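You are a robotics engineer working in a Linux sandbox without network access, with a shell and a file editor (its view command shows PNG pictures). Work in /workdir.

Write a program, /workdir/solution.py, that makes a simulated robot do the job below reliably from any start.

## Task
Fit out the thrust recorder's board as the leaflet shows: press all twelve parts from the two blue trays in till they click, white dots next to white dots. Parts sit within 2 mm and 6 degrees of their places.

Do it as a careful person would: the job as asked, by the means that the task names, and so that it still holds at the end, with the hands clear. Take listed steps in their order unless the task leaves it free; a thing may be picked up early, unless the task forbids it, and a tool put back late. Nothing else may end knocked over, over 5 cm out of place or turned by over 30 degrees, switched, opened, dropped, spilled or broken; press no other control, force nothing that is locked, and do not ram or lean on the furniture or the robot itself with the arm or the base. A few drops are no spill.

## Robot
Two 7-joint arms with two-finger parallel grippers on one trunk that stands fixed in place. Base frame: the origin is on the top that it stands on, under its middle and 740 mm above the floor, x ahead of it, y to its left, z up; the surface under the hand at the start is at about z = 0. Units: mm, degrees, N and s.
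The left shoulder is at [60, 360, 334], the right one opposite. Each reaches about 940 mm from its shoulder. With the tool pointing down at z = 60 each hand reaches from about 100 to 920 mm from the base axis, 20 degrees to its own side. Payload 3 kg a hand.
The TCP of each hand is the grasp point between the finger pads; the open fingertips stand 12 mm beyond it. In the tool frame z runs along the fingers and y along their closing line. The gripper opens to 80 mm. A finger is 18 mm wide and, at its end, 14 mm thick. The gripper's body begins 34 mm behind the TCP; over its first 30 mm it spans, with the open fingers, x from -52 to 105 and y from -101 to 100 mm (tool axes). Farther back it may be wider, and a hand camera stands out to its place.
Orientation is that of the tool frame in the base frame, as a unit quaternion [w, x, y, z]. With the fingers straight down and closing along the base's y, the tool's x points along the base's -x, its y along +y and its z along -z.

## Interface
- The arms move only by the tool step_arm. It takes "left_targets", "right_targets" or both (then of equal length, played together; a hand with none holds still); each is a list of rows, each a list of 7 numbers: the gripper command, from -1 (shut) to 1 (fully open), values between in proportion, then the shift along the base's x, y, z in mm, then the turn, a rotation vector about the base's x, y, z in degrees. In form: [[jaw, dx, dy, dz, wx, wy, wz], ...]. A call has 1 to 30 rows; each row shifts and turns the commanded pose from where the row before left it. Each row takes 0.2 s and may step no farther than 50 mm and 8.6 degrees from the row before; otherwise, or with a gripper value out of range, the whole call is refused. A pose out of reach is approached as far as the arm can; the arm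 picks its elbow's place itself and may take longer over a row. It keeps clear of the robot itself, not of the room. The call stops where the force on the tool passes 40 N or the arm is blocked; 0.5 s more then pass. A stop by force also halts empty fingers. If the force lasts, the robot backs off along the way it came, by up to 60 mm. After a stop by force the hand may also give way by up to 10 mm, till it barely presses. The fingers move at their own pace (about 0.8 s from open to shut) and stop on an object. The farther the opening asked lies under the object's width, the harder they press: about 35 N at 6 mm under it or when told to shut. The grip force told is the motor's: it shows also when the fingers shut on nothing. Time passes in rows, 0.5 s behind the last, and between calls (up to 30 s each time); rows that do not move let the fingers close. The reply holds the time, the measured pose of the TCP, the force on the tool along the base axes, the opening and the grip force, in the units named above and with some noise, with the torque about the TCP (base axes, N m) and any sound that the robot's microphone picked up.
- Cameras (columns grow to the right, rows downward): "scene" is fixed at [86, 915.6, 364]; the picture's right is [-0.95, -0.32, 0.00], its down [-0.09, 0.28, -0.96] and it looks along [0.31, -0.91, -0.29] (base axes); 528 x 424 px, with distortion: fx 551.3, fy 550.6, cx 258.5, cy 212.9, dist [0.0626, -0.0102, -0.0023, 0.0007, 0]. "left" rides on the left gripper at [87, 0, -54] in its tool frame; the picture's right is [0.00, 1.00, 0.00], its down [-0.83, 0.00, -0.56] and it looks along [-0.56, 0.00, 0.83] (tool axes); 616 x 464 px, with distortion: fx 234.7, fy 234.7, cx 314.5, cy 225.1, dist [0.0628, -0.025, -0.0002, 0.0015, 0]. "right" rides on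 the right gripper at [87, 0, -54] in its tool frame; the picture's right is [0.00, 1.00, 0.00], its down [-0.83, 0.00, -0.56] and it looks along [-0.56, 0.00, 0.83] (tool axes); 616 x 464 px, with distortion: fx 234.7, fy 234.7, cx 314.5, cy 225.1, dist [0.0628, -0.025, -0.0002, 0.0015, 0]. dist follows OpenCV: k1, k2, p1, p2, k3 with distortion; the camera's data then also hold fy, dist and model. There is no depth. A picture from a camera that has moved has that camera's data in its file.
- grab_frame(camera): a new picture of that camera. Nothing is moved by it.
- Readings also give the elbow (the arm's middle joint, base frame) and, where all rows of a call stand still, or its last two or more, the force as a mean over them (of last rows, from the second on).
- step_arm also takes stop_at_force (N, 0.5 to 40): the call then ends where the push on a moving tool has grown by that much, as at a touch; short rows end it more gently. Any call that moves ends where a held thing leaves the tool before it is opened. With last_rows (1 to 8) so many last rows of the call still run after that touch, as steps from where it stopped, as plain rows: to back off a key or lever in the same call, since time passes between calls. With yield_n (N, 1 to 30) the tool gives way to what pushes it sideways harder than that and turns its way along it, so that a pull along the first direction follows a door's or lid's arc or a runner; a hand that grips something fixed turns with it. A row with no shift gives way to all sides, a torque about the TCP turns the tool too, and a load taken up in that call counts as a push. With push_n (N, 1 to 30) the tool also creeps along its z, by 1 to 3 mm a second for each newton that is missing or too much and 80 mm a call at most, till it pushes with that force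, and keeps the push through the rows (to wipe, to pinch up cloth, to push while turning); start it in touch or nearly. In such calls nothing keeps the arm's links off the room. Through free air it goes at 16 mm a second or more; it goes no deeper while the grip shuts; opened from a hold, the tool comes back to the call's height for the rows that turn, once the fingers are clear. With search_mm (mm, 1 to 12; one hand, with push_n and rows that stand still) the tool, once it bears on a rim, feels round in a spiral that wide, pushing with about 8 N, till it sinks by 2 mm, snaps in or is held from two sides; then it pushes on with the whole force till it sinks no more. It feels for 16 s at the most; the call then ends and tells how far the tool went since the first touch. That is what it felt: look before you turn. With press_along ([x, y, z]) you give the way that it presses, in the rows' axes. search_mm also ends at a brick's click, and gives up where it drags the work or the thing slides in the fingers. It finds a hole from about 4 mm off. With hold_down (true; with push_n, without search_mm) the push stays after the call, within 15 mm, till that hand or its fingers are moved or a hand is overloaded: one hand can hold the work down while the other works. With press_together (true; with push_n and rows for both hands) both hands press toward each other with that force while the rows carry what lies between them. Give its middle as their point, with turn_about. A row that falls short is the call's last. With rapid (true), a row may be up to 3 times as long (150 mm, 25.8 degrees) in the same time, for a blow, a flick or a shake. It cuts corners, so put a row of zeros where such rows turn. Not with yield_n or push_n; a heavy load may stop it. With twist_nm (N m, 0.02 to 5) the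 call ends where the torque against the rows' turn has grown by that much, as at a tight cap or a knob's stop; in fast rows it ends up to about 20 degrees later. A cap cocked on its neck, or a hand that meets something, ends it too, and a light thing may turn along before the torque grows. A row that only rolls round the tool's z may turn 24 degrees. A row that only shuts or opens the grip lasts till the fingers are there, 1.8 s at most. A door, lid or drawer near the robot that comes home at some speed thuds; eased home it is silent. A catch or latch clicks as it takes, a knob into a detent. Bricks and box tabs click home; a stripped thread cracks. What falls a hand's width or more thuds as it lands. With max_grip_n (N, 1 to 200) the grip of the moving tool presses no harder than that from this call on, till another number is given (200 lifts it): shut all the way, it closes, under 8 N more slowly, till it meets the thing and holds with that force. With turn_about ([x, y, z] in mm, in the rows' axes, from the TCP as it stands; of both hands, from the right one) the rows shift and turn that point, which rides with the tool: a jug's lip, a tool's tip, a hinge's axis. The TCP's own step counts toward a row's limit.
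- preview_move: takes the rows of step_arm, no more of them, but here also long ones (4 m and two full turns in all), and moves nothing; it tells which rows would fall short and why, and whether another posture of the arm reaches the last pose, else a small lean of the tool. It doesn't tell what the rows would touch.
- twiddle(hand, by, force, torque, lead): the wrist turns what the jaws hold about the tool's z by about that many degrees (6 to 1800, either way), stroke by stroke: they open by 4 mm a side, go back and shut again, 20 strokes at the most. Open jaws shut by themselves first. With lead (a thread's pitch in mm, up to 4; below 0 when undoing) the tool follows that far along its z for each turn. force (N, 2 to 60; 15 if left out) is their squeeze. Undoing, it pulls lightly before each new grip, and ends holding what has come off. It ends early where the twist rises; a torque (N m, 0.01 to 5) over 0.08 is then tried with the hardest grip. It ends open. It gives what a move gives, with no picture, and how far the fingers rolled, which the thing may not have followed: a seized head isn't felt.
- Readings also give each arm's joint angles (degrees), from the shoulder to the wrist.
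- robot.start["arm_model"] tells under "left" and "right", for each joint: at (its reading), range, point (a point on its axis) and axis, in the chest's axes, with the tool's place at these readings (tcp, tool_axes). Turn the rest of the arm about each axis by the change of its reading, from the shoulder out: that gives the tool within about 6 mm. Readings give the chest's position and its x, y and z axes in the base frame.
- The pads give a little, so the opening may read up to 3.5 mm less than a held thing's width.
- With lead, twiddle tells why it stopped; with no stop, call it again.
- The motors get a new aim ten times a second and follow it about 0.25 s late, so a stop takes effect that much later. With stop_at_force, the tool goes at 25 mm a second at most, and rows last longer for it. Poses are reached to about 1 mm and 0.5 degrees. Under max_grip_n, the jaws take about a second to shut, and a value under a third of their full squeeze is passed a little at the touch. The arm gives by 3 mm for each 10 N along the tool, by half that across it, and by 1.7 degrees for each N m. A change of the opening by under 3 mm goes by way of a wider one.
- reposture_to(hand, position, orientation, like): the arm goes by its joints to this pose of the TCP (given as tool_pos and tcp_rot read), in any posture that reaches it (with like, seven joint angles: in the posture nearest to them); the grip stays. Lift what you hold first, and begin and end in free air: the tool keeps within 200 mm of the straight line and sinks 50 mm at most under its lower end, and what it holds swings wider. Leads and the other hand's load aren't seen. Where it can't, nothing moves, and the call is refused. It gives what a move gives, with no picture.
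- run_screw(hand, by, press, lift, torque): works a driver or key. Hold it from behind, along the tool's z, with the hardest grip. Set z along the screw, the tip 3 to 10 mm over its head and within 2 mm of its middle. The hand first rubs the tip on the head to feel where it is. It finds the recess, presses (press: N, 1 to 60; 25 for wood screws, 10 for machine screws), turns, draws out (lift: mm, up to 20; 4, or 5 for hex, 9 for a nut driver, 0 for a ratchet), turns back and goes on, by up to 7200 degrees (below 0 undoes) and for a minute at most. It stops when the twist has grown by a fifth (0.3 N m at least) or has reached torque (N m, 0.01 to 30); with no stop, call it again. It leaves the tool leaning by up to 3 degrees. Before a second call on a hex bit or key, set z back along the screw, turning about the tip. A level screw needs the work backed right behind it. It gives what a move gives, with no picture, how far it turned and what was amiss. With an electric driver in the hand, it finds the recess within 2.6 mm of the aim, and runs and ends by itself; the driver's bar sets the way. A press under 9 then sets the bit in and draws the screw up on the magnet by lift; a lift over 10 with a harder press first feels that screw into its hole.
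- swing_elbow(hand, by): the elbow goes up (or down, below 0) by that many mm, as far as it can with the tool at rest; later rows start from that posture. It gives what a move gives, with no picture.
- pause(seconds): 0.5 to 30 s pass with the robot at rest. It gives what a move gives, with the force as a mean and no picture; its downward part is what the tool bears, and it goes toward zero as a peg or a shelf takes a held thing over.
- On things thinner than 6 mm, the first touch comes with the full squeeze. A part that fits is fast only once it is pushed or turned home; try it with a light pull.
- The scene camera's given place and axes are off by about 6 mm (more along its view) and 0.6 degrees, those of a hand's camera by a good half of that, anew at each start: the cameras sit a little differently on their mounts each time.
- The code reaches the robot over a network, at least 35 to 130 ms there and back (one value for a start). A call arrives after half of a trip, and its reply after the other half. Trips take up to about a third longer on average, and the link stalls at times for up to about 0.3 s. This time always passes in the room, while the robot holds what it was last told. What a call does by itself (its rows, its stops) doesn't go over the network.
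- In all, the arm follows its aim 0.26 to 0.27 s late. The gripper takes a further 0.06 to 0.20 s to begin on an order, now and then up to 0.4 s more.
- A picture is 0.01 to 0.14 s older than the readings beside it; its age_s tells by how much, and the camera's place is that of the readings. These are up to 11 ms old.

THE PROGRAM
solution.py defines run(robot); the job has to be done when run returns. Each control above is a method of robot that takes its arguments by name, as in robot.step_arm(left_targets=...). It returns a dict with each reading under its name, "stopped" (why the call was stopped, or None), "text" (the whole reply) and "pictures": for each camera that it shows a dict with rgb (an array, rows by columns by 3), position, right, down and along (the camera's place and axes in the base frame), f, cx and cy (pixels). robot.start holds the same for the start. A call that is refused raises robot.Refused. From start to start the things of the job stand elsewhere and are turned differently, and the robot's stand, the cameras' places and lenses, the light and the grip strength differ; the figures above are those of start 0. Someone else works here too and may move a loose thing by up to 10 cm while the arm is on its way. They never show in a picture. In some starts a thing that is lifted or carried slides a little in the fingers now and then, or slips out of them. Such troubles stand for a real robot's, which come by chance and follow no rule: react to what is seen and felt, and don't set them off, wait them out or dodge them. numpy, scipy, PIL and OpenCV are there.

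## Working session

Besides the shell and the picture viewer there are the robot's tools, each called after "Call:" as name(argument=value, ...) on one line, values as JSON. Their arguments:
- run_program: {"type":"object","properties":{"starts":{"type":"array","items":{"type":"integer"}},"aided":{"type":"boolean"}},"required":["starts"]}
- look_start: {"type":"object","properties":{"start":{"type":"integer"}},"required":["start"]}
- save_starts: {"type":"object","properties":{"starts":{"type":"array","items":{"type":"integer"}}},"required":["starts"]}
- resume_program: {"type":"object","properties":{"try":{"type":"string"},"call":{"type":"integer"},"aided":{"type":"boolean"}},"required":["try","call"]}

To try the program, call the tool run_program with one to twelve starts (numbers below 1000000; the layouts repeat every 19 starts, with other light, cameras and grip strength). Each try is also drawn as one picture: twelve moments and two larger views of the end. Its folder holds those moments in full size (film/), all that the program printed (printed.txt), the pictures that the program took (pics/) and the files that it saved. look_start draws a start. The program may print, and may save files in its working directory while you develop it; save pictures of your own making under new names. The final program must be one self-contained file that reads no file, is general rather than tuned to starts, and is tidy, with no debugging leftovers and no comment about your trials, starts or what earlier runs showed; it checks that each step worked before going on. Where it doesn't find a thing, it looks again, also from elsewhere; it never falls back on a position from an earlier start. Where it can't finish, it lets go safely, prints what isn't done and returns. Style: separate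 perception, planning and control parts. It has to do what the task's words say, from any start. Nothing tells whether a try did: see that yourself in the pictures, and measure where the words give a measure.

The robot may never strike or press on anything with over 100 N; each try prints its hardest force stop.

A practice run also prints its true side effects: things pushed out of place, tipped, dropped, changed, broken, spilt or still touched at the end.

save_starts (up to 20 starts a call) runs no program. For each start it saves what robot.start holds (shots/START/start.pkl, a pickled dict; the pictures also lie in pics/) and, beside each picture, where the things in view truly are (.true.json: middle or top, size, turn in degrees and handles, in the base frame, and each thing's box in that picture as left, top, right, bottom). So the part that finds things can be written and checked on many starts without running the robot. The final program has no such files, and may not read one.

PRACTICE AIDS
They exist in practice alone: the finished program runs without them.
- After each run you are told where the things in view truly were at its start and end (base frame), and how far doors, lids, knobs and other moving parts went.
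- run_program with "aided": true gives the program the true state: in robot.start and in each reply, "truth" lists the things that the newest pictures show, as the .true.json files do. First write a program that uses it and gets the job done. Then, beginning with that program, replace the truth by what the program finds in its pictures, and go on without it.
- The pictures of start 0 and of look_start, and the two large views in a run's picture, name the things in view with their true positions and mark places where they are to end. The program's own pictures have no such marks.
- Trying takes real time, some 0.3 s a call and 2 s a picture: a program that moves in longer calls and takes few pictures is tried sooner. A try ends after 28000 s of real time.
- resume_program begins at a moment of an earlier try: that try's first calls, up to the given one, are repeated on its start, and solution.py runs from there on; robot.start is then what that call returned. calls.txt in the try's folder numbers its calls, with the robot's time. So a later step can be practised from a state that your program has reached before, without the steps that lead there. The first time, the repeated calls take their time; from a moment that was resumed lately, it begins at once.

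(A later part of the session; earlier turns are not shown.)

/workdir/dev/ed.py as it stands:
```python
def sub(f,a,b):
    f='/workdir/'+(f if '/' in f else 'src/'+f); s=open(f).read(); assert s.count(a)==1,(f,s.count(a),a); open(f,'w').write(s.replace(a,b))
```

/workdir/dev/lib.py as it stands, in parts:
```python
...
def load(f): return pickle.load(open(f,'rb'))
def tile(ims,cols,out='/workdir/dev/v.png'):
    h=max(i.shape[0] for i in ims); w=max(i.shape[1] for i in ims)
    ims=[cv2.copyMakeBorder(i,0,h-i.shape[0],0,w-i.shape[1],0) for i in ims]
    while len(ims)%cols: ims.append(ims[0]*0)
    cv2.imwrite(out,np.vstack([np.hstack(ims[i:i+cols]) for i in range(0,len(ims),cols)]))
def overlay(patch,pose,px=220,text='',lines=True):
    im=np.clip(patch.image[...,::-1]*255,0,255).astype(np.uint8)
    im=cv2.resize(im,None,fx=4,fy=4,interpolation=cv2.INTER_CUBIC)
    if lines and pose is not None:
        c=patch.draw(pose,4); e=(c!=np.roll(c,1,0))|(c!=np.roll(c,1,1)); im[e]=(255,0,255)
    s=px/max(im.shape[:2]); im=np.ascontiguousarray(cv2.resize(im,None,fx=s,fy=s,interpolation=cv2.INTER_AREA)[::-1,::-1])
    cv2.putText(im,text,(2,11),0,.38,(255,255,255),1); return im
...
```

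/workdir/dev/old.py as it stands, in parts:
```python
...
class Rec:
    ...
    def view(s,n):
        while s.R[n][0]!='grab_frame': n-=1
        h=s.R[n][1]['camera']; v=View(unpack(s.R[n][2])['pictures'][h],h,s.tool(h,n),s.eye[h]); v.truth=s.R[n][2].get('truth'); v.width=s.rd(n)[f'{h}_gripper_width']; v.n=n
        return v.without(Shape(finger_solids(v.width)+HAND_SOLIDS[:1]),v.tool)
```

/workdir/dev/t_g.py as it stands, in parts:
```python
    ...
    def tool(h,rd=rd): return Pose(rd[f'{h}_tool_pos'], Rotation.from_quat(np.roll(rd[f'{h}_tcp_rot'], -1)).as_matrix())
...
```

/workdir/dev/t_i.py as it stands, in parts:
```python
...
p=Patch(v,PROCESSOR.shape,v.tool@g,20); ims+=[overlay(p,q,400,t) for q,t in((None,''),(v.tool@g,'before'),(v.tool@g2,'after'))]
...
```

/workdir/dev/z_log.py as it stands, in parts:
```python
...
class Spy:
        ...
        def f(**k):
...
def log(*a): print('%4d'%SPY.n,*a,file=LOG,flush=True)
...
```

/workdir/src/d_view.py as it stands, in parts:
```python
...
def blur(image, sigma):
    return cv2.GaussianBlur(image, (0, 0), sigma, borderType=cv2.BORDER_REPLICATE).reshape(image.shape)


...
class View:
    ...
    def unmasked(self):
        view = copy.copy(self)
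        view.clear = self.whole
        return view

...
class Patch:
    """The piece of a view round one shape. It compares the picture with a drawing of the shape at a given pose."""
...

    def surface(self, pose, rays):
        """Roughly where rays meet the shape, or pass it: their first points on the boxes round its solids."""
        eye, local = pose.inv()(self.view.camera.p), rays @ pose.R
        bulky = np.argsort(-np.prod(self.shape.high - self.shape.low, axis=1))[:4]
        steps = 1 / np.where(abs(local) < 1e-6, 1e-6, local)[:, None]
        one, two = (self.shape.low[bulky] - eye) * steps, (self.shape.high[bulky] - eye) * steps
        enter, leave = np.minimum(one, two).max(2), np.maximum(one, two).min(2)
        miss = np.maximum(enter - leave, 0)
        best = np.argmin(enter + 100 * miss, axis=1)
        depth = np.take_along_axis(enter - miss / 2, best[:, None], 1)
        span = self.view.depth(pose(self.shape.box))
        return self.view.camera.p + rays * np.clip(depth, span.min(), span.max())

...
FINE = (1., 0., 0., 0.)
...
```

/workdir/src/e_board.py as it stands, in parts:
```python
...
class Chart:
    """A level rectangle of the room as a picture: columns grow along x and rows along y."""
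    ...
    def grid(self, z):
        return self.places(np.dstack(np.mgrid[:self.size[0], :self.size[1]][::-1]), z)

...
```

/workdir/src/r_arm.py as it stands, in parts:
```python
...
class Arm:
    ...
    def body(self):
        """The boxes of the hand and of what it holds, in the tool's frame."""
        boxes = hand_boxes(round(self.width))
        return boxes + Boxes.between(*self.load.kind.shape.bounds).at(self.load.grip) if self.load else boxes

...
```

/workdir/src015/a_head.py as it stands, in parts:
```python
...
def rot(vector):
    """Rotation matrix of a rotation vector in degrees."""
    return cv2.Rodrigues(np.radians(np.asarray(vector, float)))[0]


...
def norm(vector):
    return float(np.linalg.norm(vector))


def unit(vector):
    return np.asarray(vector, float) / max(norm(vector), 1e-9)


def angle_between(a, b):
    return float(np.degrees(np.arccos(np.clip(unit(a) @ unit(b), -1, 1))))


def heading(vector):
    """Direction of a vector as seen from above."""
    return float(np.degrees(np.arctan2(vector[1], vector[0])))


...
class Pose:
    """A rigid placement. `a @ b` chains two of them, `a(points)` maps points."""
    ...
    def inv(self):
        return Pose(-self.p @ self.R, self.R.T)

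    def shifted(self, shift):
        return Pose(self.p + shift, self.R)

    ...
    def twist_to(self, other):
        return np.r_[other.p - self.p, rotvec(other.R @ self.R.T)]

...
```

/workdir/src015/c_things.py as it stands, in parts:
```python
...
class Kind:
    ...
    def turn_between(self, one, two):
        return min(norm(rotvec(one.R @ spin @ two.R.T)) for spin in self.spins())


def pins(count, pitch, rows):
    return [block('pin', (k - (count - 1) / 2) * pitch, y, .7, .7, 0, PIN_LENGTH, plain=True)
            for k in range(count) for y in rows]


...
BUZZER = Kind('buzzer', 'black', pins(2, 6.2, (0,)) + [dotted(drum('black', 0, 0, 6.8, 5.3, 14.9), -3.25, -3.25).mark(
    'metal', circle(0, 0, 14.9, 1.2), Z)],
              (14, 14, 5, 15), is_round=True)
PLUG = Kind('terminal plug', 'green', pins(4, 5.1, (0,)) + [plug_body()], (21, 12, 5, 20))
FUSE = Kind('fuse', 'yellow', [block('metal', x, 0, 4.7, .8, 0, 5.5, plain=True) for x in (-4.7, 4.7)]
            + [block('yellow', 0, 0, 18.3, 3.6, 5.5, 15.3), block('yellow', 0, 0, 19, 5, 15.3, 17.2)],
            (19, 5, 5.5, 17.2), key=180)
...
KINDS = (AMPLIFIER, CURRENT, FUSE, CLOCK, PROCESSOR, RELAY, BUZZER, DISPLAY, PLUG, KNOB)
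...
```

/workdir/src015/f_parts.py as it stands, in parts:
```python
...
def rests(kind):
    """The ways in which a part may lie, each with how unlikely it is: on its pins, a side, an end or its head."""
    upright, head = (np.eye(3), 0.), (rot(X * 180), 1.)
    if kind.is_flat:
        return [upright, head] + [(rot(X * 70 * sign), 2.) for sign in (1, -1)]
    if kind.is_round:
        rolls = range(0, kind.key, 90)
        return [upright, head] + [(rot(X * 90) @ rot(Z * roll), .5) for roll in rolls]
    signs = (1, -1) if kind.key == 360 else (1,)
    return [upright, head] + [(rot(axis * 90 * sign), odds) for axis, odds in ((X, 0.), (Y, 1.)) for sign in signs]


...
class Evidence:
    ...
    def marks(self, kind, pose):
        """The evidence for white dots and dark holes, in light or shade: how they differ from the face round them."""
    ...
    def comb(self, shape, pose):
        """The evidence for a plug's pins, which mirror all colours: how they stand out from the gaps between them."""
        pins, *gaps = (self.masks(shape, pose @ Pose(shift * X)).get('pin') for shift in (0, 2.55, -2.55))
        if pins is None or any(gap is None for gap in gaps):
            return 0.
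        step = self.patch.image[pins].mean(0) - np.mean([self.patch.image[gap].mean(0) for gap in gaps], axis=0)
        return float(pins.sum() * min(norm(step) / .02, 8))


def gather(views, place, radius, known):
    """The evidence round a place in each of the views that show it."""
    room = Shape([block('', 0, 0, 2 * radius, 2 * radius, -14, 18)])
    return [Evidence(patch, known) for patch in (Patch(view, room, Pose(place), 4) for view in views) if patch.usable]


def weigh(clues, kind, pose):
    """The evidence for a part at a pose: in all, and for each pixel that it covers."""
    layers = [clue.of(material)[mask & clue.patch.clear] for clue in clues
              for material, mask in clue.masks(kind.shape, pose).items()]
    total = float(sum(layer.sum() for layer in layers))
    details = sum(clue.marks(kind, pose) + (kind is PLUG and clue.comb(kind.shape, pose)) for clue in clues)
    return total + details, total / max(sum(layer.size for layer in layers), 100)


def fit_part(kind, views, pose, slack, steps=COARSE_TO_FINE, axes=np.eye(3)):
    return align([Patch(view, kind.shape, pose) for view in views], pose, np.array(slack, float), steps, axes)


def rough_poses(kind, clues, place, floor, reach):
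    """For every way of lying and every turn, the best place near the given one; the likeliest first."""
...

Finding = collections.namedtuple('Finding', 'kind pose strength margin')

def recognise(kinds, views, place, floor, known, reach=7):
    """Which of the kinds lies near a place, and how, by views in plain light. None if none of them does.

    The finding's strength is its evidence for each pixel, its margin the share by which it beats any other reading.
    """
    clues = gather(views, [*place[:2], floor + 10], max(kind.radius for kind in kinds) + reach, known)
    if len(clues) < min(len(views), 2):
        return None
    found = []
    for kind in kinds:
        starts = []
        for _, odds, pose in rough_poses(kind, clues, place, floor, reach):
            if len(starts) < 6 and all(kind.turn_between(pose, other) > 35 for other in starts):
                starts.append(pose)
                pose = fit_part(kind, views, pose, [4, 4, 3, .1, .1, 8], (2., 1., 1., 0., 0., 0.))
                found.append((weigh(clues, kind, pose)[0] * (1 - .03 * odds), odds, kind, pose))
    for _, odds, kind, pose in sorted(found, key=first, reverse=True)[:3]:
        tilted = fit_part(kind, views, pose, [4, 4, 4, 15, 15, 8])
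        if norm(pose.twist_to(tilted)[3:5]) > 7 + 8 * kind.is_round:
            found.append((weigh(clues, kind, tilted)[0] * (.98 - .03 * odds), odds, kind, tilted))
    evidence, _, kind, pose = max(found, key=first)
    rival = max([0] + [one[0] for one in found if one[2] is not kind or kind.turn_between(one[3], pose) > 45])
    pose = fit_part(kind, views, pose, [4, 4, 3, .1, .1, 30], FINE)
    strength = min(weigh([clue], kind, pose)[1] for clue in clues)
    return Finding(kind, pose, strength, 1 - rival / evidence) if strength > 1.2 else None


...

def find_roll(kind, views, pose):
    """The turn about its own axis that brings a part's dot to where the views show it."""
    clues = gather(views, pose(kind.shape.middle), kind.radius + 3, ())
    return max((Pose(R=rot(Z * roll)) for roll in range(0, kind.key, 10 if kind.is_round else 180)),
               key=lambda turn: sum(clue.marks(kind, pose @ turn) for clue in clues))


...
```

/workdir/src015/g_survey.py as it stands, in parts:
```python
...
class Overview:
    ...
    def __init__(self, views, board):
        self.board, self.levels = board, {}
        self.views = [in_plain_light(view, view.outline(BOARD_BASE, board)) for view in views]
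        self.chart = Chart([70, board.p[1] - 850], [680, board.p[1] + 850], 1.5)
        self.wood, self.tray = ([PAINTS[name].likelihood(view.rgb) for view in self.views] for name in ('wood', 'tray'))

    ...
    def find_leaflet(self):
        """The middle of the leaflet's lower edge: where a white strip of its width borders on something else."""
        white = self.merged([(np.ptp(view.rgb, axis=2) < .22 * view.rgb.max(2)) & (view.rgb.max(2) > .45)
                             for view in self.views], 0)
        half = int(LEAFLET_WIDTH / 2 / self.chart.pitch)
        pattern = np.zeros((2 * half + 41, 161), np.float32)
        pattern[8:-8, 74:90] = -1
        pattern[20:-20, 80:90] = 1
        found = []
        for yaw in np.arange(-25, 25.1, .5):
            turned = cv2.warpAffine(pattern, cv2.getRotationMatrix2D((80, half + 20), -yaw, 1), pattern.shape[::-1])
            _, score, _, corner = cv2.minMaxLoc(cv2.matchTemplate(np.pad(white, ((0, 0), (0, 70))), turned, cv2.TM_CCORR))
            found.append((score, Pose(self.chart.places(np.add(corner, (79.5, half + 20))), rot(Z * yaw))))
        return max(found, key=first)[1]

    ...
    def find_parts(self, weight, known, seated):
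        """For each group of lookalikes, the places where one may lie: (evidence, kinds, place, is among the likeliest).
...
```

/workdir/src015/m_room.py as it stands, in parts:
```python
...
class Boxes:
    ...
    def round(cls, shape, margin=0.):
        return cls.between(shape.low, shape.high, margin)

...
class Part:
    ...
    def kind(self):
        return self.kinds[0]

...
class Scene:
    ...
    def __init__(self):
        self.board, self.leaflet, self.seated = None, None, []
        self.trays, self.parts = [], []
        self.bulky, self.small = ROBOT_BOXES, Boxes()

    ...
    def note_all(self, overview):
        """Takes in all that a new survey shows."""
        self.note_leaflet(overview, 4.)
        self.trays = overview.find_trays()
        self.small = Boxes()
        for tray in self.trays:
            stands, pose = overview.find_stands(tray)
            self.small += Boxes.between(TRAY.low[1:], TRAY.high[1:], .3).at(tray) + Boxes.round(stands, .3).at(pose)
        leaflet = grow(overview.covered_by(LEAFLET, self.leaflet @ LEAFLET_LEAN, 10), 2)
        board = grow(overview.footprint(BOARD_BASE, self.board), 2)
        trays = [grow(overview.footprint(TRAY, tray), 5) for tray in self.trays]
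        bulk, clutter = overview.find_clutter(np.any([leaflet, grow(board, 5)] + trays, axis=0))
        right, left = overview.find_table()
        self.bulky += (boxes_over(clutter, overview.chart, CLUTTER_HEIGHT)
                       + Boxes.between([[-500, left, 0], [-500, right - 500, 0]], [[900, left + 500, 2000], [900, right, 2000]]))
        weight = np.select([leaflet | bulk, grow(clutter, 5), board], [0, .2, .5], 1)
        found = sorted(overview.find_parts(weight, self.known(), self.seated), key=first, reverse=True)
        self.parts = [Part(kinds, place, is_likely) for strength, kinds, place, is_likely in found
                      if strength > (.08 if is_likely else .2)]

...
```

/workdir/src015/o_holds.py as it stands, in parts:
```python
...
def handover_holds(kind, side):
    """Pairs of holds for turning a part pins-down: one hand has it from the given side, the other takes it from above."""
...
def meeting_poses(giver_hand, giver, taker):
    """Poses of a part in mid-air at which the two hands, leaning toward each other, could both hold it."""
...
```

```bash
cd /workdir; sed -n 1,157p src/e_board.py; cat dev/replay.py; cat dev/tab.txt | cut -c1-420 | head -8
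```

```text
# ======================================================================================================================
# Perception: the board, and each camera's true place on its hand
# ======================================================================================================================

class Chart:
    """A level rectangle of the room as a picture: columns grow along x and rows along y."""

    def __init__(self, low, high, pitch):
        self.low, self.pitch = np.array(low[:2], float), pitch
        self.size = tuple(np.ceil((np.array(high[:2]) - self.low) / pitch).astype(int)[::-1])

    def places(self, pixels, z=0.):
        flat = np.asarray(pixels, float) * self.pitch + self.low
        return np.concatenate([flat, np.full(flat.shape[:-1] + (1,), float(z))], axis=-1)

    def pixels(self, points):
        return (np.asarray(points, float)[..., :2] - self.low) / self.pitch

    def grid(self, z):
        return self.places(np.dstack(np.mgrid[:self.size[0], :self.size[1]][::-1]), z)

    def lay_out(self, views, z):
        """The views projected on a level, each place from the nearest camera that sees it; and where that is any."""
        grid = self.grid(z)
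        image, nearest = np.zeros(self.size + (3,), np.float32), np.full(self.size, np.inf)
        for view in views:
            distance = np.where(view.sees(grid), np.linalg.norm(grid - view.camera.p, axis=2), np.inf)
            source = blur(view.rgb, max(.3, .4 * self.pitch * view.focal[0] / view.camera.p[2]))
            warped = cv2.remap(source, view.project(grid).astype(np.float32), None, cv2.INTER_LINEAR)
            image[distance < nearest] = warped[distance < nearest]
            nearest = np.minimum(nearest, distance)
        return image, np.isfinite(nearest)


def contrast(image, known, sigma):
    """How much each pixel differs from its surroundings, whatever the light."""
    weight = known.astype(np.float32)[..., None]
    level = np.log(image + .1)
    return weight * np.clip(level - blur(level * weight, sigma) / np.maximum(blur(weight, sigma), 1e-3), -.8, .8)


def best_match(image, pattern):
    """Where a pattern fits a picture best: the likeness, from -1 to 1, and the pixel of the pattern's first corner."""
    _, product, _, (x, y) = cv2.minMaxLoc(cv2.matchTemplate(image, pattern, cv2.TM_CCORR))
    under = image[y:y + pattern.shape[0], x:x + pattern.shape[1]][pattern.any(axis=2)]
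    return product / max(norm(under) * norm(pattern), 1e-6), np.array([x, y])


def board_shapes(seated):
    """What is to be seen of the board: the shape of each socket, or of the part in it, in the board's frame."""
    return [socket.fitted if socket in seated else socket.shape for socket in SOCKETS]


def paint_board(project, eye, size, seated):
    """The board in its plain colours, and the pixels that it covers."""
    image, known = np.zeros(size + (3,), np.float32), np.zeros(size, bool)
    for shape in [DECK] + sorted(board_shapes(seated), key=lambda shape: -norm(shape.middle - eye)):
        canvas = shape.draw(project(shape.corners), eye, size)
        colours = np.array([PAINTS[material].colour for material in shape.materials])
        image[canvas > 0] = colours[canvas[canvas > 0] - 1]
        known |= canvas > 0
    return image, known


def search_board(view, seated):
    """Looks for the board, turned any way, in a view from above. Gives its likeness and its rough pose."""
    chart = Chart(view.camera.p - 340, view.camera.p + 340, 2.)
    scene = contrast(*chart.lay_out([view], SOCKET_Z), 5.)
    sheet = Chart([-130, -130], [130, 130], .5)
    image, known = (cv2.resize(layer.astype(np.float32), None, fx=.25, fy=.25, interpolation=cv2.INTER_AREA)
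                    for layer in paint_board(sheet.pixels, 1e4 * Z, sheet.size, seated))
    pattern = blur(contrast(image, known > .99, 5.), .8)
    middle = np.array([64.625, 64.625])
    found = []
    for yaw in range(0, 360, 4):
        turned = cv2.warpAffine(pattern, cv2.getRotationMatrix2D(tuple(middle), -yaw, 1), pattern.shape[:2])
        likeness, corner = best_match(scene, turned)
        found.append((likeness, Pose(chart.places(corner + middle), rot(Z * yaw))))
    best = max(found, key=first)[1]
    rival = max((one for one in found if norm(best.twist_to(one[1])[3:]) > 30), key=first)[1]
    return max((track_board(view, pose, seated) for pose in (best, rival)), key=first)


def shift_board(view, board, seated, reach=14):
    """Shifts a rough pose of the board to where a view shows it. Gives the likeness and that pose."""
    image, known = paint_board(lambda points: view.project(board(points)), board.inv()(view.camera.p), view.size, seated)
    known &= view.clear
    if known.sum() < 2000:
        return 0., board
    x, y, width, height = cv2.boundingRect(known.astype(np.uint8))
    pattern = blur(contrast(image, known, 8.), 1.)[y:y + height, x:x + width]
    scene = np.pad(contrast(view.rgb, view.clear & grow(known, 3), 8.), ((reach, reach), (reach, reach), (0, 0)))
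    likeness, corner = best_match(scene[y:y + height + 2 * reach, x:x + width + 2 * reach], pattern)
    middle = np.argwhere(known).mean(0)[::-1]
    return likeness, board.shifted(view.on_level(middle + corner - reach, DECK_Z) - view.on_level(middle, DECK_Z))


def track_board(view, board, seated):
    """As shift_board, and turns the pose too for as long as the likeness grows."""
    best = shift_board(view, board, seated)
    for step in (1.2, -1.2):
        for _ in range(5):
            turned = shift_board(view, Pose(best[1].p, rot(Z * step) @ best[1].R), seated)
            if turned[0] <= best[0]:
                break
            best = turned
    return best


def board_patches(view, board, seated):
    """A patch for each socket in view; its neighbours are kept out of it."""
    shapes = board_shapes(seated)
    outlines = [grow(view.outline(shape, board), 2) for shape in shapes]
    layers = np.sum(outlines, axis=0)
    patches = [Patch(view, shape, board, 8, layers > outline) for shape, outline in zip(shapes, outlines)
               if view.depth(board(shape.box)).min() > 20]
    return [patch for patch in patches if patch.usable]


def fit_board(view, board, seated, steps=COARSE_TO_FINE):
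    """The exact pose of the board in a view, given a close one; and the patches that it rests on."""
    patches = board_patches(view, board, seated)
    return align(patches, board, np.array([3, 3, .1, .1, .1, 2]), steps), patches


def calibrate(views, told, board):
    """Finds a camera's true pose on the tool, given the told one, from views of the empty board from several sides.

    The board's height must be known. Gives that pose, the board's and how badly the views disagree (about 1).
    """
    def likeness(depth):
        return sum(shift_board(view.mounted(told @ Pose(depth * Z)), board, ())[0] for view in views[:3])

    eye, level = told @ Pose(max(range(-12, 13, 3), key=likeness) * Z), board
    for steps in (COARSE_TO_FINE[1:-2], FINE):
        sights = [sight_board(view.mounted(eye), board, steps) for view in views]

        def misfit(values):
            camera, pose = told @ Pose().nudged(values[:6]), level.nudged(values[6:])
            gaps = [pose.twist_to(view.tool @ camera @ seen) @ root for view, (seen, root) in zip(views, sights)]
            return np.r_[np.concatenate(gaps), values / np.array([4, 4, 6, .6, .6, .6, 20, 20, .1, .1, .1, 5])]

        solution = least_squares(misfit, np.zeros(12), loss='soft_l1', f_scale=2.)
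        eye, board = told @ Pose().nudged(solution.x[:6]), level.nudged(solution.x[6:])
    return eye, board, float(np.sqrt(np.mean(solution.fun ** 2)))


def sight_board(view, board, steps):
    """The empty board's pose in the camera's frame by one view alone, and the weights that this pose deserves."""
    pose = track_board(view, board, ())[1] if len(steps) > len(FINE) else board
    patches = board_patches(view, pose, ())
    pose = align(patches, pose, np.array([6, 6, 6, 2, 2, 2]), steps)
    weight = sum((patch.equations(pose)[0] for patch in patches), 1e-3 * np.eye(6))
    doubt = np.linalg.inv(weight) + np.diag([.12] * 3 + [.08] * 3) ** 2
    return view.camera.inv() @ pose, np.linalg.cholesky(np.linalg.inv(doubt))
"""replay(run, upto) re-runs the present code on a recorded try; gives the Fitter at that call."""
import lib
lib.REPLAY=True
exec(compile(open('/workdir/dev/z_log.py').read(),'z_log','exec'),lib.__dict__)
from lib import *
class _S: n=0; truth=[]; t=0
lib.SPY=_S(); lib.LOG=open(os.devnull,'w')
class Done(BaseException): pass
def records(run):
    R=[]
    with open(run+'/rec.pkl','rb') as f:
        while True:
            try: R.append(pickle.load(f))
            except EOFError: return R
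def unpack(r): return {**r,'pictures':{c:{**p,'rgb':cv2.imdecode(p['rgb'],1)} for c,p in r['pictures'].items()}}
def rundir(s): return s if '/' in str(s) else sorted(glob.glob(f'/workdir/runs/*_start{s}'))[-1]
class Fake:
    class Refused(Exception): pass
    def __init__(s,run,upto): s.R=records(rundir(run)); s.start=unpack(s.R[0][2]); s.i=0; s.upto=upto
    def __getattr__(s,n):
        def f(**k):
            s.i+=1
            if s.i>s.upto or s.i>=len(s.R): raise Done
            if s.R[s.i][0]!=n: print('DIVERGED at',s.i,n,s.R[s.i][0]); raise Done
            r=s.R[s.i][2]
            if isinstance(r,str): raise s.Refused(r)
            return unpack(r)
        return f
def replay(run,upto=10**9,quiet=True):
    lib.SPY=Spy(Fake(run,upto)); f=Fitter(lib.SPY)
    if not quiet: lib.LOG=sys.stdout
    try: f.work()
    except Done: pass
    return f
def grabbed(run,mount):
    """all views of a recorded run, by call number"""
    R=records(rundir(run)); st=unpack(R[0][2]); V={}; rd=dict(st)
    class Rb:
        start=st
        def grab_frame(s,camera): return s.r
    rb=Rb(); A={h:Arm(rb,h,rd) for h in SHOULDERS}
    for h in A: A[h].mount=mount[h]
    class Lazy(dict):
        def __missing__(s,n):
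            k=n
            while R[k][0]!='step_arm': k-=1
            rd.update(R[k][2]); rb.r=unpack(R[n][2]); v=A[R[n][1]['camera']].look(); v.truth=rb.r.get('truth'); v.width=A[v.hand].width; return v
    return Lazy(),R
def logged(run):
    import re
    L=[l for l in open(rundir(run)+'/log.txt') if ' calibrate ' in l]; R=records(rundir(run)); M={}; B={}
    for l in L:
        a=[np.array(x.split(),float) for x in re.findall(r'\[([^\]]*)\]',l)]; n=int(l.split()[0])
        while R[n][0]!='grab_frame': n-=1
        h=R[n][1]['camera']; M[h]=Pose(a[0],rot(a[1])); B[h]=Pose(a[2],rot(Z*float(l.split(']')[-1].split()[0])))
    return M,B
== start 0 L [546.2, 105.2, 309.3] R [552.2, -402.7, 261.8] scene [ 86.  915.6 364. ] (424, 528, 3) (464, 616, 3) 234.7 chest [-0.1, 0.0, 333.8]
    recorder carrier board     [356.0, 4.0, 18.0] [216.0, 146.0, 36.0] -94.0 0 [0.0, 36.0]
    blue processor module      [183.0, 145.0, 6.0] [44.0, 19.0, 13.0] 132.0 0 [0.0, 13.0]
    green amplifier module     [452.0, 246.0, 9.0] [30.0, 20.0, 11.0] -74.0 0 [4.0, 15.0]
    green amplifier module     [242.0, -242.0, 5.0] [30.0, 20.0, 11.0] -92.0 0 [0.0, 11.0]
    red current module         [481.0, -83.0, 6.0] [26.0, 18.0, 13.0] 45.0 0 [0.0, 13.0]
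    purple clock module        [255.0, 399.0, 6.0] [24.0, 22.0, 13.0] 114.0 0 [0.0, 13.0]
    teal display module        [479.0, 103.0, 6.0] [42.0, 26.0, 11.0] -38.0 0 [0.0, 11.0]
```

```bash
cd /workdir/dev && cat > ch1.py <<'EOF'
from ed import sub
# ---- perception
sub('d_view.py','''    def surface(self, pose, rays):''','''    def blotchiness(self, pose):
        """How unevenly the faces of the drawing are coloured in the picture. What lies behind the shape doesn't count."""
        cover = blur(self.cover(pose, 3)[1], self.SOFTNESS)
        inside = cover.sum(2) > .9
        weights, own = cover[inside], np.log(self.image[inside] + .1)
        colours = np.linalg.solve(weights.T @ weights + .05 * np.eye(weights.shape[1]),
                                  weights.T @ own + .05 * own.mean(0))
        return float(np.log1p(((own - weights @ colours) ** 2).sum(1) / .1 ** 2).mean())

    def surface(self, pose, rays):''')
sub('e_board.py','range(-12, 13, 3)','range(-18, 19, 3)')
sub('f_parts.py','''    if kind.is_round:
        rolls = range(0, kind.key, 90)
        return [upright, head] + [(rot(X * 90) @ rot(Z * roll), .5) for roll in rolls]
''','''    if kind.is_round:
        return [upright, head, (rot(X * 90), .5)]
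''')
sub('f_parts.py','''        """The evidence for a plug's pins, which mirror all colours: how they stand out from the gaps between them."""''',
'''        """The evidence for a few pins, which mirror all colours: how they stand out from the gaps between them."""''')
sub('f_parts.py','''        if pins is None or any(gap is None for gap in gaps):
            return 0.
        step = self.patch.image[pins].mean(0) - np.mean([self.patch.image[gap].mean(0) for gap in gaps], axis=0)
        return float(pins.sum() * min(norm(step) / .02, 8))
''','''        if pins is None or any(gap is None for gap in gaps):
            return 0.
        step = self.patch.image[pins].mean(0) - np.mean([self.patch.image[gap].mean(0) for gap in gaps], axis=0)
        return float(pins.sum() * min(norm(step) / .02, 8))

    def details(self, kind, pose):
        """The evidence for those small things that tell which way round a part is."""
        return self.marks(kind, pose) + (kind in (PLUG, BUZZER) and self.comb(kind.shape, pose))
''')
sub('f_parts.py','''    details = sum(clue.marks(kind, pose) + (kind is PLUG and clue.comb(kind.shape, pose)) for clue in clues)
    return total + details, total / max(sum(layer.size for layer in layers), 100)
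''','''    return total + sum(clue.details(kind, pose) for clue in clues), total / max(sum(layer.size for layer in layers), 100)
''')
sub('f_parts.py','''Finding = collections.namedtuple''','''def likely_starts(kind, clues, place, floor, reach):
    """The few likeliest rough poses that are quite unlike each other, with how unlikely each way of lying is."""
    starts = []
    for _, odds, pose in rough_poses(kind, clues, place, floor, reach):
        apart = [angle_between(pose.R[:, 2], other.R[:, 2]) if kind.is_round else kind.turn_between(pose, other)
                 for _, other in starts]
        if len(starts) < 6 and min(apart, default=180) > 35:
            starts.append((odds, pose))
    if kind.is_round:
        odds, pose = starts[0]
        starts.append((odds, pose @ Pose(2 * kind.body.mean(0), rot(X * 180))))
    return starts


def best_roll(kind, clues, pose):
    """The turn about its own axis that brings a part's dot and pins to where the views show them."""
    return max((Pose(R=rot(Z * roll)) for roll in range(0, kind.key, 10 if kind.is_round else 180)),
               key=lambda turn: sum(clue.details(kind, pose @ turn) for clue in clues))


Finding = collections.namedtuple''')
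sub('f_parts.py','''        starts = []
        for _, odds, pose in rough_poses(kind, clues, place, floor, reach):
            if len(starts) < 6 and all(kind.turn_between(pose, other) > 35 for other in starts):
                starts.append(pose)
                pose = fit_part(kind, views, pose, [4, 4, 3, .1, .1, 8], (2., 1., 1., 0., 0., 0.))
                found.append((weigh(clues, kind, pose)[0] * (1 - .03 * odds), odds, kind, pose))
''','''        for odds, pose in likely_starts(kind, clues, place, floor, reach):
            pose = fit_part(kind, views, pose, [4, 4, 3, .1, .1, 8], (2., 1., 1., 0., 0., 0.))
            if kind is BUZZER:
                pose = pose @ best_roll(kind, clues, pose)
            found.append((weigh(clues, kind, pose)[0] * (1 - .03 * odds), odds, kind, pose))
''')
s=open('/workdir/src/f_parts.py').read()
s=s[:s.index('def find_roll')]+'''def slid_to_fit(kind, views, pose, direction, reach):
    """A pose slid along a direction to where the views show the part. Fingers beside the part don't mislead this."""
    patches = [patch for patch in (Patch(view, kind.shape, pose, 28) for view in views) if patch.usable]

    def misfit(slide):
        return sum(patch.blotchiness(pose.shifted(slide * direction)) + .02 * abs(slide) for patch in patches)

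    return pose.shifted(direction * min(sorted(np.arange(-reach, reach + .1, .5), key=abs), key=misfit))


def fit_grip(view, kind, grip):
    """A held part's pose in the tool's frame, given the one it had.

    One view tells little about distance, so the part is taken to be as deep in the fingers as before.
    """
    pose = slid_to_fit(kind, [view], view.tool @ grip, view.tool.R[:, 0], 7)
    return view.tool.inv() @ fit_part(kind, [view], pose, [1, 1, .05, .3, .3, 1], (0.,) * 4, view.tool.R)


def fit_offered(kind, givers_view, views, pose):
    """A part that one hand holds out, by that hand's view and the other's views of its top.

    Gives its pose, the turn about its axis that puts its dot right, and the evidence for that dot.
    """
    pose = slid_to_fit(kind, views, pose, unit(pose(kind.shape.middle) - givers_view.camera.p), 6)
    pose = fit_part(kind, [givers_view] + views, pose, [2, 2, 2, 1.5, 1.5, 1.5], (1., 1., 0., 0., 0., 0.))
    clues = gather(views, pose(kind.shape.middle), kind.radius + 3, ())
    facing = best_roll(kind, clues, pose)
    if kind.is_round:
        facing = pose.inv() @ fit_part(kind, views, pose @ facing, [.01, .01, .01, .01, .01, 10], FINE, pose.R)
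    return pose, facing, sum(clue.marks(kind, pose @ facing) for clue in clues)
'''
open('/workdir/src/f_parts.py','w').write(s)
sub('g_survey.py','Chart([70, board.p[1] - 850]','Chart([10, board.p[1] - 850]')
sub('g_survey.py','''                             for view in self.views], 0)
        half''','''                             for view in self.views], 0)
        white[self.chart.grid(0)[..., 0] < self.board.p[0] - 100] = 0
        half''')
sub('m_room.py','''        found = sorted(overview.find_parts(''','''        self.parts = []
        found = sorted(overview.find_parts(''')
EOF
python3 ch1.py; cat lib.py | head -40; cat t_i.py; grep -h -A12 "hand_over" ../runs/015_start*/log.txt | grep -E "hand_over|fit_grip|fit_offered" | cut -c1-150 | head -50
```

```text
import glob,pickle,os,sys,time,json
for _f in sorted(glob.glob('/workdir/src/[a-y]_*.py')): exec(compile(open(_f).read(),_f,'exec'))
np.set_printoptions(precision=2,suppress=True,linewidth=170)
def load(f): return pickle.load(open(f,'rb'))
def tile(ims,cols,out='/workdir/dev/v.png'):
    h=max(i.shape[0] for i in ims); w=max(i.shape[1] for i in ims)
    ims=[cv2.copyMakeBorder(i,0,h-i.shape[0],0,w-i.shape[1],0) for i in ims]
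    while len(ims)%cols: ims.append(ims[0]*0)
    cv2.imwrite(out,np.vstack([np.hstack(ims[i:i+cols]) for i in range(0,len(ims),cols)]))
def overlay(patch,pose,px=220,text='',lines=True):
    im=np.clip(patch.image[...,::-1]*255,0,255).astype(np.uint8)
    im=cv2.resize(im,None,fx=4,fy=4,interpolation=cv2.INTER_CUBIC)
    if lines and pose is not None:
        c=patch.draw(pose,4); e=(c!=np.roll(c,1,0))|(c!=np.roll(c,1,1)); im[e]=(255,0,255)
    s=px/max(im.shape[:2]); im=np.ascontiguousarray(cv2.resize(im,None,fx=s,fy=s,interpolation=cv2.INTER_AREA)[::-1,::-1])
    cv2.putText(im,text,(2,11),0,.38,(255,255,255),1); return im
def mounts(run): return {h:(Pose(m[0],m[1]),Pose(m[2],m[3])) for h,m in load(f'{run}/mounts.pkl').items()}
def getview(f,mount=None):
    d=load(f); h=d['hand']
    v=View(d['pic'],mount or mounts(os.path.dirname(f))[h][0]); v.tool=v.told@Pose(*d['eye']).inv(); v.truth=d['truth']; v.hand=h; v.width=d['width']
    v.clear&=~grow(v.outline(Shape(finger_solids(d['width'])+HAND_SOLIDS[:1]),v.tool),4); return v
def u8(im): return np.ascontiguousarray(np.clip(im[...,::-1]*255,0,255).astype(np.uint8))
KN={'amplifier':AMPLIFIER,'current':CURRENT,'processor':PROCESSOR,'clock':CLOCK,'display':DISPLAY,'relay':RELAY,'buzzer':BUZZER,'terminal':PLUG,'fuse':FUSE,'menu':KNOB}
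def fitfile(f):
    n,p,R=load(f); return [k for k in KINDS if k.name==n][0],Pose(p,R)
from old import *
r=Rec(7)
def true(v,k,pose):
    c=pose(k.shape.middle); t=min(v.truth,key=lambda t:norm(c-t['centre']) if 'centre' in t else 1e9); return (c-t['centre']).round(1)
def seen(k,ns,place,floor):
    V=[r.view(n) for n in ns]; V=[in_plain_light(v,v.outline(BOARD_BASE,r.board[v.hand])) for v in V]
    f=recognise((k,),V,np.array(place),floor,[]); print('seen',true(V[0],k,f.pose),f.strength); return f.pose
ims=[]
pose=seen(PLUG,(1045,1048),[371,138,10],4); g=r.tool('right',1064).inv()@pose; print(g.p)
v=r.view(1068).unmasked(); g2=fit_grip(v,PLUG,g); print('grip',g.twist_to(g2),true(v,PLUG,v.tool@g),true(v,PLUG,v.tool@g2))
p0=v.tool@g2; W=[r.view(n).unmasked() for n in(1072,1075,1078)]
p1=fit_offered(PLUG,W[1:],p0)[0]; print('offered',p0.twist_to(p1),true(v,PLUG,p1))
p2=fit_part(PLUG,[v]+W,p0,[2,2,2,1.5,1.5,1.5]); print('joint',p0.twist_to(p2),true(v,PLUG,p2))
for w in [v]+W[1:]:
    p=Patch(w,PLUG.shape,p0,20); ims+=[overlay(p,q,260,t) for q,t in((None,''),(p0,'p0'),(p1,'offered'),(p2,'joint'))]
pose=seen(PROCESSOR,(491,494,499),[472,-73,6],0); g=r.tool('right',506).inv()@pose; v=r.view(512).unmasked(); g2=fit_grip(v,PROCESSOR,g); print(g.p,g.twist_to(g2))
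p=Patch(v,PROCESSOR.shape,v.tool@g,20); ims+=[overlay(p,q,400,t) for q,t in((None,''),(v.tool@g,'before'),(v.tool@g2,'after'))]
tile(ims,4)
 809 hand_over [400.   0. 140.] [400.  -15.9 155.9] y90 t45
 812 fit_grip [-2.  -0.8 -0.   0.2  0.4  0.5] marks [0, 0] TRUE d[-1.2  0.1 -2.4] dyaw -27 tilt 135 
 822 fit_offered [ 0.8 -2.2  3.2  6.4  0.1 -0.1] facing -58 
 837 fit_grip [-0.   0.   0.   0.   0.5  0.1] marks [0, 0] TRUE d[-1.4  1.1 -1.6] dyaw -1 tilt 91 
 893 hand_over [400.   0. 140.] [400.  -15.9 155.9] y-270 t45
 896 fit_grip [-2.  -0.9 -0.   0.1  0.6  0.4] marks [0, 0] TRUE d[-0.9 -0.2 -2.4] dyaw -25 tilt 134 
 906 fit_offered [ 1.  -1.8  2.5  4.6  0.2 -0.5] facing -52 
 921 fit_grip [0.1 0.1 0.  0.  0.5 0.2] marks [0, 0] TRUE d[-0.9  1.4 -1.1] dyaw -0 tilt 90 
1119 hand_over [400.   0. 140.] [406.7 -14.4 155.9] y-65 t45
1122 fit_grip [-3.1 -0.8 -0.   0.2  0.5  0.9] marks [0, 0] TRUE d[-1.4 -0.4 -2.2] dyaw 154 tilt 135 
1133 fit_offered [ 0.1  2.7  0.9  3.3  0.  -0.3] facing -113 
1150 fit_grip [-0.9  0.1  0.  -0.  -0.1 -0.2] marks [-1, -166] TRUE d[ 0.5 -0.6 -4. ] dyaw 31 tilt 176 
1168 fit_grip [-0.1  0.1  0.  -0.  -0.1 -0.2] marks [-21, -147] TRUE d[ 0.3 -0.6 -4.3] dyaw 31 tilt 177 
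1190 fit_grip [-0.2  0.1  0.  -0.  -0.1 -0.1] marks [-70, -102] TRUE d[ 0.2 -0.1 -4.1] dyaw 32 tilt 178 
 207 hand_over [400.   0. 140.] [400.  -16.9 156.9] y90 t45
 210 fit_grip [ 0.6  0.4  0.   0.1 -0.4  0.2] marks [0, 0] TRUE d[-1.3  1.3 -0.4] dyaw 0 tilt 42 
 220 fit_offered [-0.2 -2.1  0.8 -2.4 -0.  -0.1] facing 0 
 305 hand_over [400.   0. 140.] [400.   16.9 156.9] y-90 t45
 308 fit_grip [-1.7 -0.3  0.   0.  -0.6 -0. ] marks [0, 0] TRUE d[0.1 0.4 0.9] dyaw -180 tilt 42 
 318 fit_offered [-2.  -0.3 -1.4  1.3 -0.1 -0. ] facing 0 
 333 fit_grip [ 1.2  0.3  0.  -0.   0.   0.1] marks [0, 0] TRUE d[-1.1 -0.2 -0. ] dyaw -180 tilt 2 
 354 fit_grip [-1.4 -0.1 -0.   0.   0.  -0.1] marks [0, 0] TRUE d[-2.8 -0.2 -1.1] dyaw -180 tilt 1 
 967 hand_over [400.   0. 140.] [400.   17.7 157.7] y-90 t45
 970 fit_grip [-1.1 -0.9 -0.  -0.   0.2  0.1] marks [0, -539] TRUE d[1.6 1.9 1.2] dyaw 1 tilt 45 
 980 fit_offered [-0.3 -1.6 -0.8 -0.4  0.3  0.2] facing 0 
 995 fit_grip [-0.8 -0.9  0.  -0.   0.6 -0.1] marks [2408, 24] TRUE d[ 1.3 -0.3  0.3] dyaw 0 tilt 1 
1065 hand_over [400.   0. 140.] [400.   17.7 157.7] y-90 t45
1068 fit_grip [-2.   0.  -0.  -0.1  0.2 -0.3] marks [1244, 0] TRUE d[0.6 1.8 0.5] dyaw 1 tilt 45 
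1078 fit_offered [ 1.   5.4 -0.9  4.5  1.1 -0. ] facing 0 
1097 fit_grip [ 0.3 -0.8  0.   0.   0.4 -0. ] marks [279, -717] TRUE d[ 5.8 -0.7  4.8] dyaw 0 tilt 4 
1113 fit_grip [ 0.1 -0.1  0.   0.   0.5 -0.1] marks [245, -641] TRUE d[ 6.7 -0.4  4.4] dyaw 0 tilt 5 
1389 hand_over [400.   0. 140.] [400.   17.7 157.7] y-90 t45
1392 fit_grip [-1.2  0.1 -0.  -0.1  0.3 -0.4] marks [1233, 0] TRUE d[0.7 2.1 1. ] dyaw 0 tilt 45 
1402 fit_offered [ 0.9  3.6 -1.   3.8  1.2  0.5] facing 0 
1421 fit_grip [-0.1 -1.   0.   0.  -0.3  0. ] marks [150, -571] TRUE d[ 4.9 -0.5  3.8] dyaw 1 tilt 4 
1443 fit_grip [ 0.  -0.1  0.   0.1 -0.2  0.2] marks [147, -637] TRUE d[ 5.1 -0.9  4.1] dyaw 0 tilt 4 
 282 hand_over [400.   0. 140.] [400.   16.9 156.9] y-90 t45
 286 fit_grip [-0.5  0.2  0.  -0.  -0.4  0.2] marks [0, 0] TRUE d[-0.   0.4  1.2] dyaw 1 tilt 42 
 296 fit_offered [ 2.   1.  -0.9  1.9  0.8 -0.7] facing 0 
 310 fit_grip [-2.   0.7  0.  -0.   0.1 -0.1] marks [0, 0] TRUE d[1.1 0.9 0.2] dyaw -0 tilt 1 
```

```bash
cd /workdir/dev && cat t_k.py | head -40; ls dump; for s in 0 1 2 3 4 5 6 7 8 9; do echo $s $(grep -h " hand_over \[" ../runs/015_start$s/log.txt | awk '{print $1}'); done
```

```text
from old import *
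C=load('dump/grips.pkl')
def mism(patch,pose,c=0.):
    shades,cover=patch.cover(pose,3); cover=blur(cover,patch.SOFTNESS); inside=cover.sum(2)>.9
    W,own=cover[inside],np.log(patch.image[inside]+.1)
    col=np.linalg.solve(W.T@W+.05*np.eye(len(shades)),W.T@own+.05*own.mean(0))
    return np.mean(np.log1p(((own-W@col)**2).sum(1)/.1**2))
xs=np.arange(-8,8.1,.5)
for s,n,k,v,g in C:
    k=[q for q in KINDS if q.name==k][0]; v.rgb=v.rgb.astype(np.float32); p=Patch(v,k.shape,v.tool@g,20)
    y=np.array([mism(p,v.tool@g.shifted(x*X)) for x in xs]); i=y.argmin(); far=abs(xs-xs[i])>2.4
    r=fit_part(k,[v],v.tool@g.shifted(xs[i]*X),[1,1,.05,.3,.3,1],(0.,0.,0.,0.),v.tool.R); d=g.twist_to(v.tool.inv()@r)
    print(s,n,k.name[:9].ljust(9),'best %4.1f  min %.2f far %.2f at %4.1f'%(xs[i],y[i],y[far].min(),xs[far][y[far].argmin()]),'fine',d[[0,1,5]].round(1))
8g.pkl
err.pkl
grips.pkl
surveys.pkl
0
1 809 893 1119
2 207 305
3
4
5
6
7 967 1065 1389
8 282
9
```

```bash
cd /workdir/dev && export OMP_NUM_THREADS=1 && cat > t_o.py <<'EOF'
from old import *
C={(s,n):(k,g) for s,n,k,v,g in load('dump/grips.pkl')}
print([k for k in C if k[0] in (1,2,7,8)])
ims=[]
for s,hs in ((1,(809,893,1119)),(2,(207,305)),(7,(967,1065,1389)),(8,(282,))):
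    r=Rec(s)
    for h in hs:
        ns=[k for k in range(h,h+30) if r.R[k][0]=='grab_frame'][:4]
        if (s,ns[0]) not in C: print(s,h,'no grip'); continue
        k,g=C[s,ns[0]]; k=[q for q in KINDS if q.name==k][0]
        V=[r.view(n).unmasked() for n in ns]
        def true(pose):
            c=pose(k.shape.middle); t=min(V[-1].truth,key=lambda t:norm(c-t['centre'])); return (c-t['centre']).round(1)
        g2=fit_grip(V[0],k,g); p0=V[0].tool@g2
        t=time.time(); p,f,m=fit_offered(k,V[0],V[2:],p0)
        print(s,h,k.name,'g',true(V[0].tool@g),'fit',true(p0),'offered',true(p),p0.twist_to(p).round(1),'facing %.0f marks %.0f'%(heading(f.R[:,0]),m),'%.1fs'%(time.time()-t))
        ims+=[overlay(Patch(w,k.shape,p,14),p@f,130,'%d %d'%(s,h)) for w in [V[0]]+V[2:]]
tile(ims,9)
EOF
python3 t_o.py
```

```text
[(7, 111), (7, 153), (7, 231), (7, 275), (7, 305), (7, 410), (7, 474), (7, 512), (7, 555), (7, 596), (7, 642), (7, 691), (7, 741), (7, 794), (7, 825), (7, 863), (7, 903), (7, 1488), (7, 1607), (1, 117), (1, 179), (1, 217), (1, 253), (1, 297), (1, 467), (1, 591), (2, 116), (2, 154), (2, 254), (2, 354), (2, 396), (8, 116), (8, 158), (8, 187), (8, 353), (8, 394), (8, 436), (8, 483), (8, 534)]
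1 809 no grip
1 893 no grip
1 1119 no grip
2 207 no grip
2 305 no grip
7 967 no grip
7 1065 no grip
7 1389 no grip
8 282 no gripTraceback (most recent call last):
  File "/workdir/dev/t_o.py", line 18, in <module>
    tile(ims,9)
    ~~~~^^^^^^^
  File "/workdir/dev/lib.py", line 6, in tile
    h=max(i.shape[0] for i in ims); w=max(i.shape[1] for i in ims)
ValueError: max() iterable argument is empty
```

```bash
cd /workdir/dev && export OMP_NUM_THREADS=1 && cat > t_o.py <<'EOF'
from old import *
ims=[]
for s,hs in ((1,((809,BUZZER),(893,BUZZER),(1119,BUZZER))),(2,((207,FUSE),(305,FUSE))),(7,((967,PLUG),(1065,PLUG),(1389,PLUG))),(8,((282,FUSE),))):
    r=Rec(s)
    for h,k in hs:
        ns=[j for j in range(h,h+30) if r.R[j][0]=='grab_frame'][:4]
        V=[r.view(n).unmasked() for n in ns]
        best=[]
        for side in (Y,-Y):
            for gv,tk in handover_holds(k,side):
                m=next(meeting_poses(V[0].hand,gv,tk)); d=(m@gv.tool).twist_to(V[0].tool); e=(m@tk.tool).twist_to(V[3].tool)
                g=gv.tool.inv(); ev=sum(c.marks(k,V[0].tool@g) for c in gather(V[:1]+V[2:],m(k.shape.middle),k.radius+3,()))
                best.append((norm(d)+norm(e[3:])-(ev>0),V[0].tool.inv()@m))
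        g=min(best,key=first)[1]
        def true(pose):
            c=pose(k.shape.middle); t=min(V[-1].truth,key=lambda t:norm(c-t['centre'])); return (c-t['centre']).round(1)
        g2=fit_grip(V[0],k,g); p0=V[0].tool@g2
        t=time.time(); p,f,m=fit_offered(k,V[0],V[2:],p0)
        print(s,h,k.name[:5],'g',true(V[0].tool@g),'fit',true(p0),'offered',true(p),p0.twist_to(p).round(1),'facing %.0f marks %.0f'%(heading(f.R[:,0]),m),'%.1fs'%(time.time()-t))
        ims+=[overlay(Patch(w,k.shape,p,14),p@f,150,'%d %d'%(s,h)) for w in [V[0]]+V[2:]]
tile(ims,9)
EOF
python3 t_o.py
```

```text
Traceback (most recent call last):
  File "/workdir/dev/t_o.py", line 18, in <module>
    t=time.time(); p,f,m=fit_offered(k,V[0],V[2:],p0)
                         ~~~~~~~~~~~^^^^^^^^^^^^^^^^^
  File "z_log", line 45, in new
TypeError: <lambda>() takes 5 positional arguments but 6 were given
```

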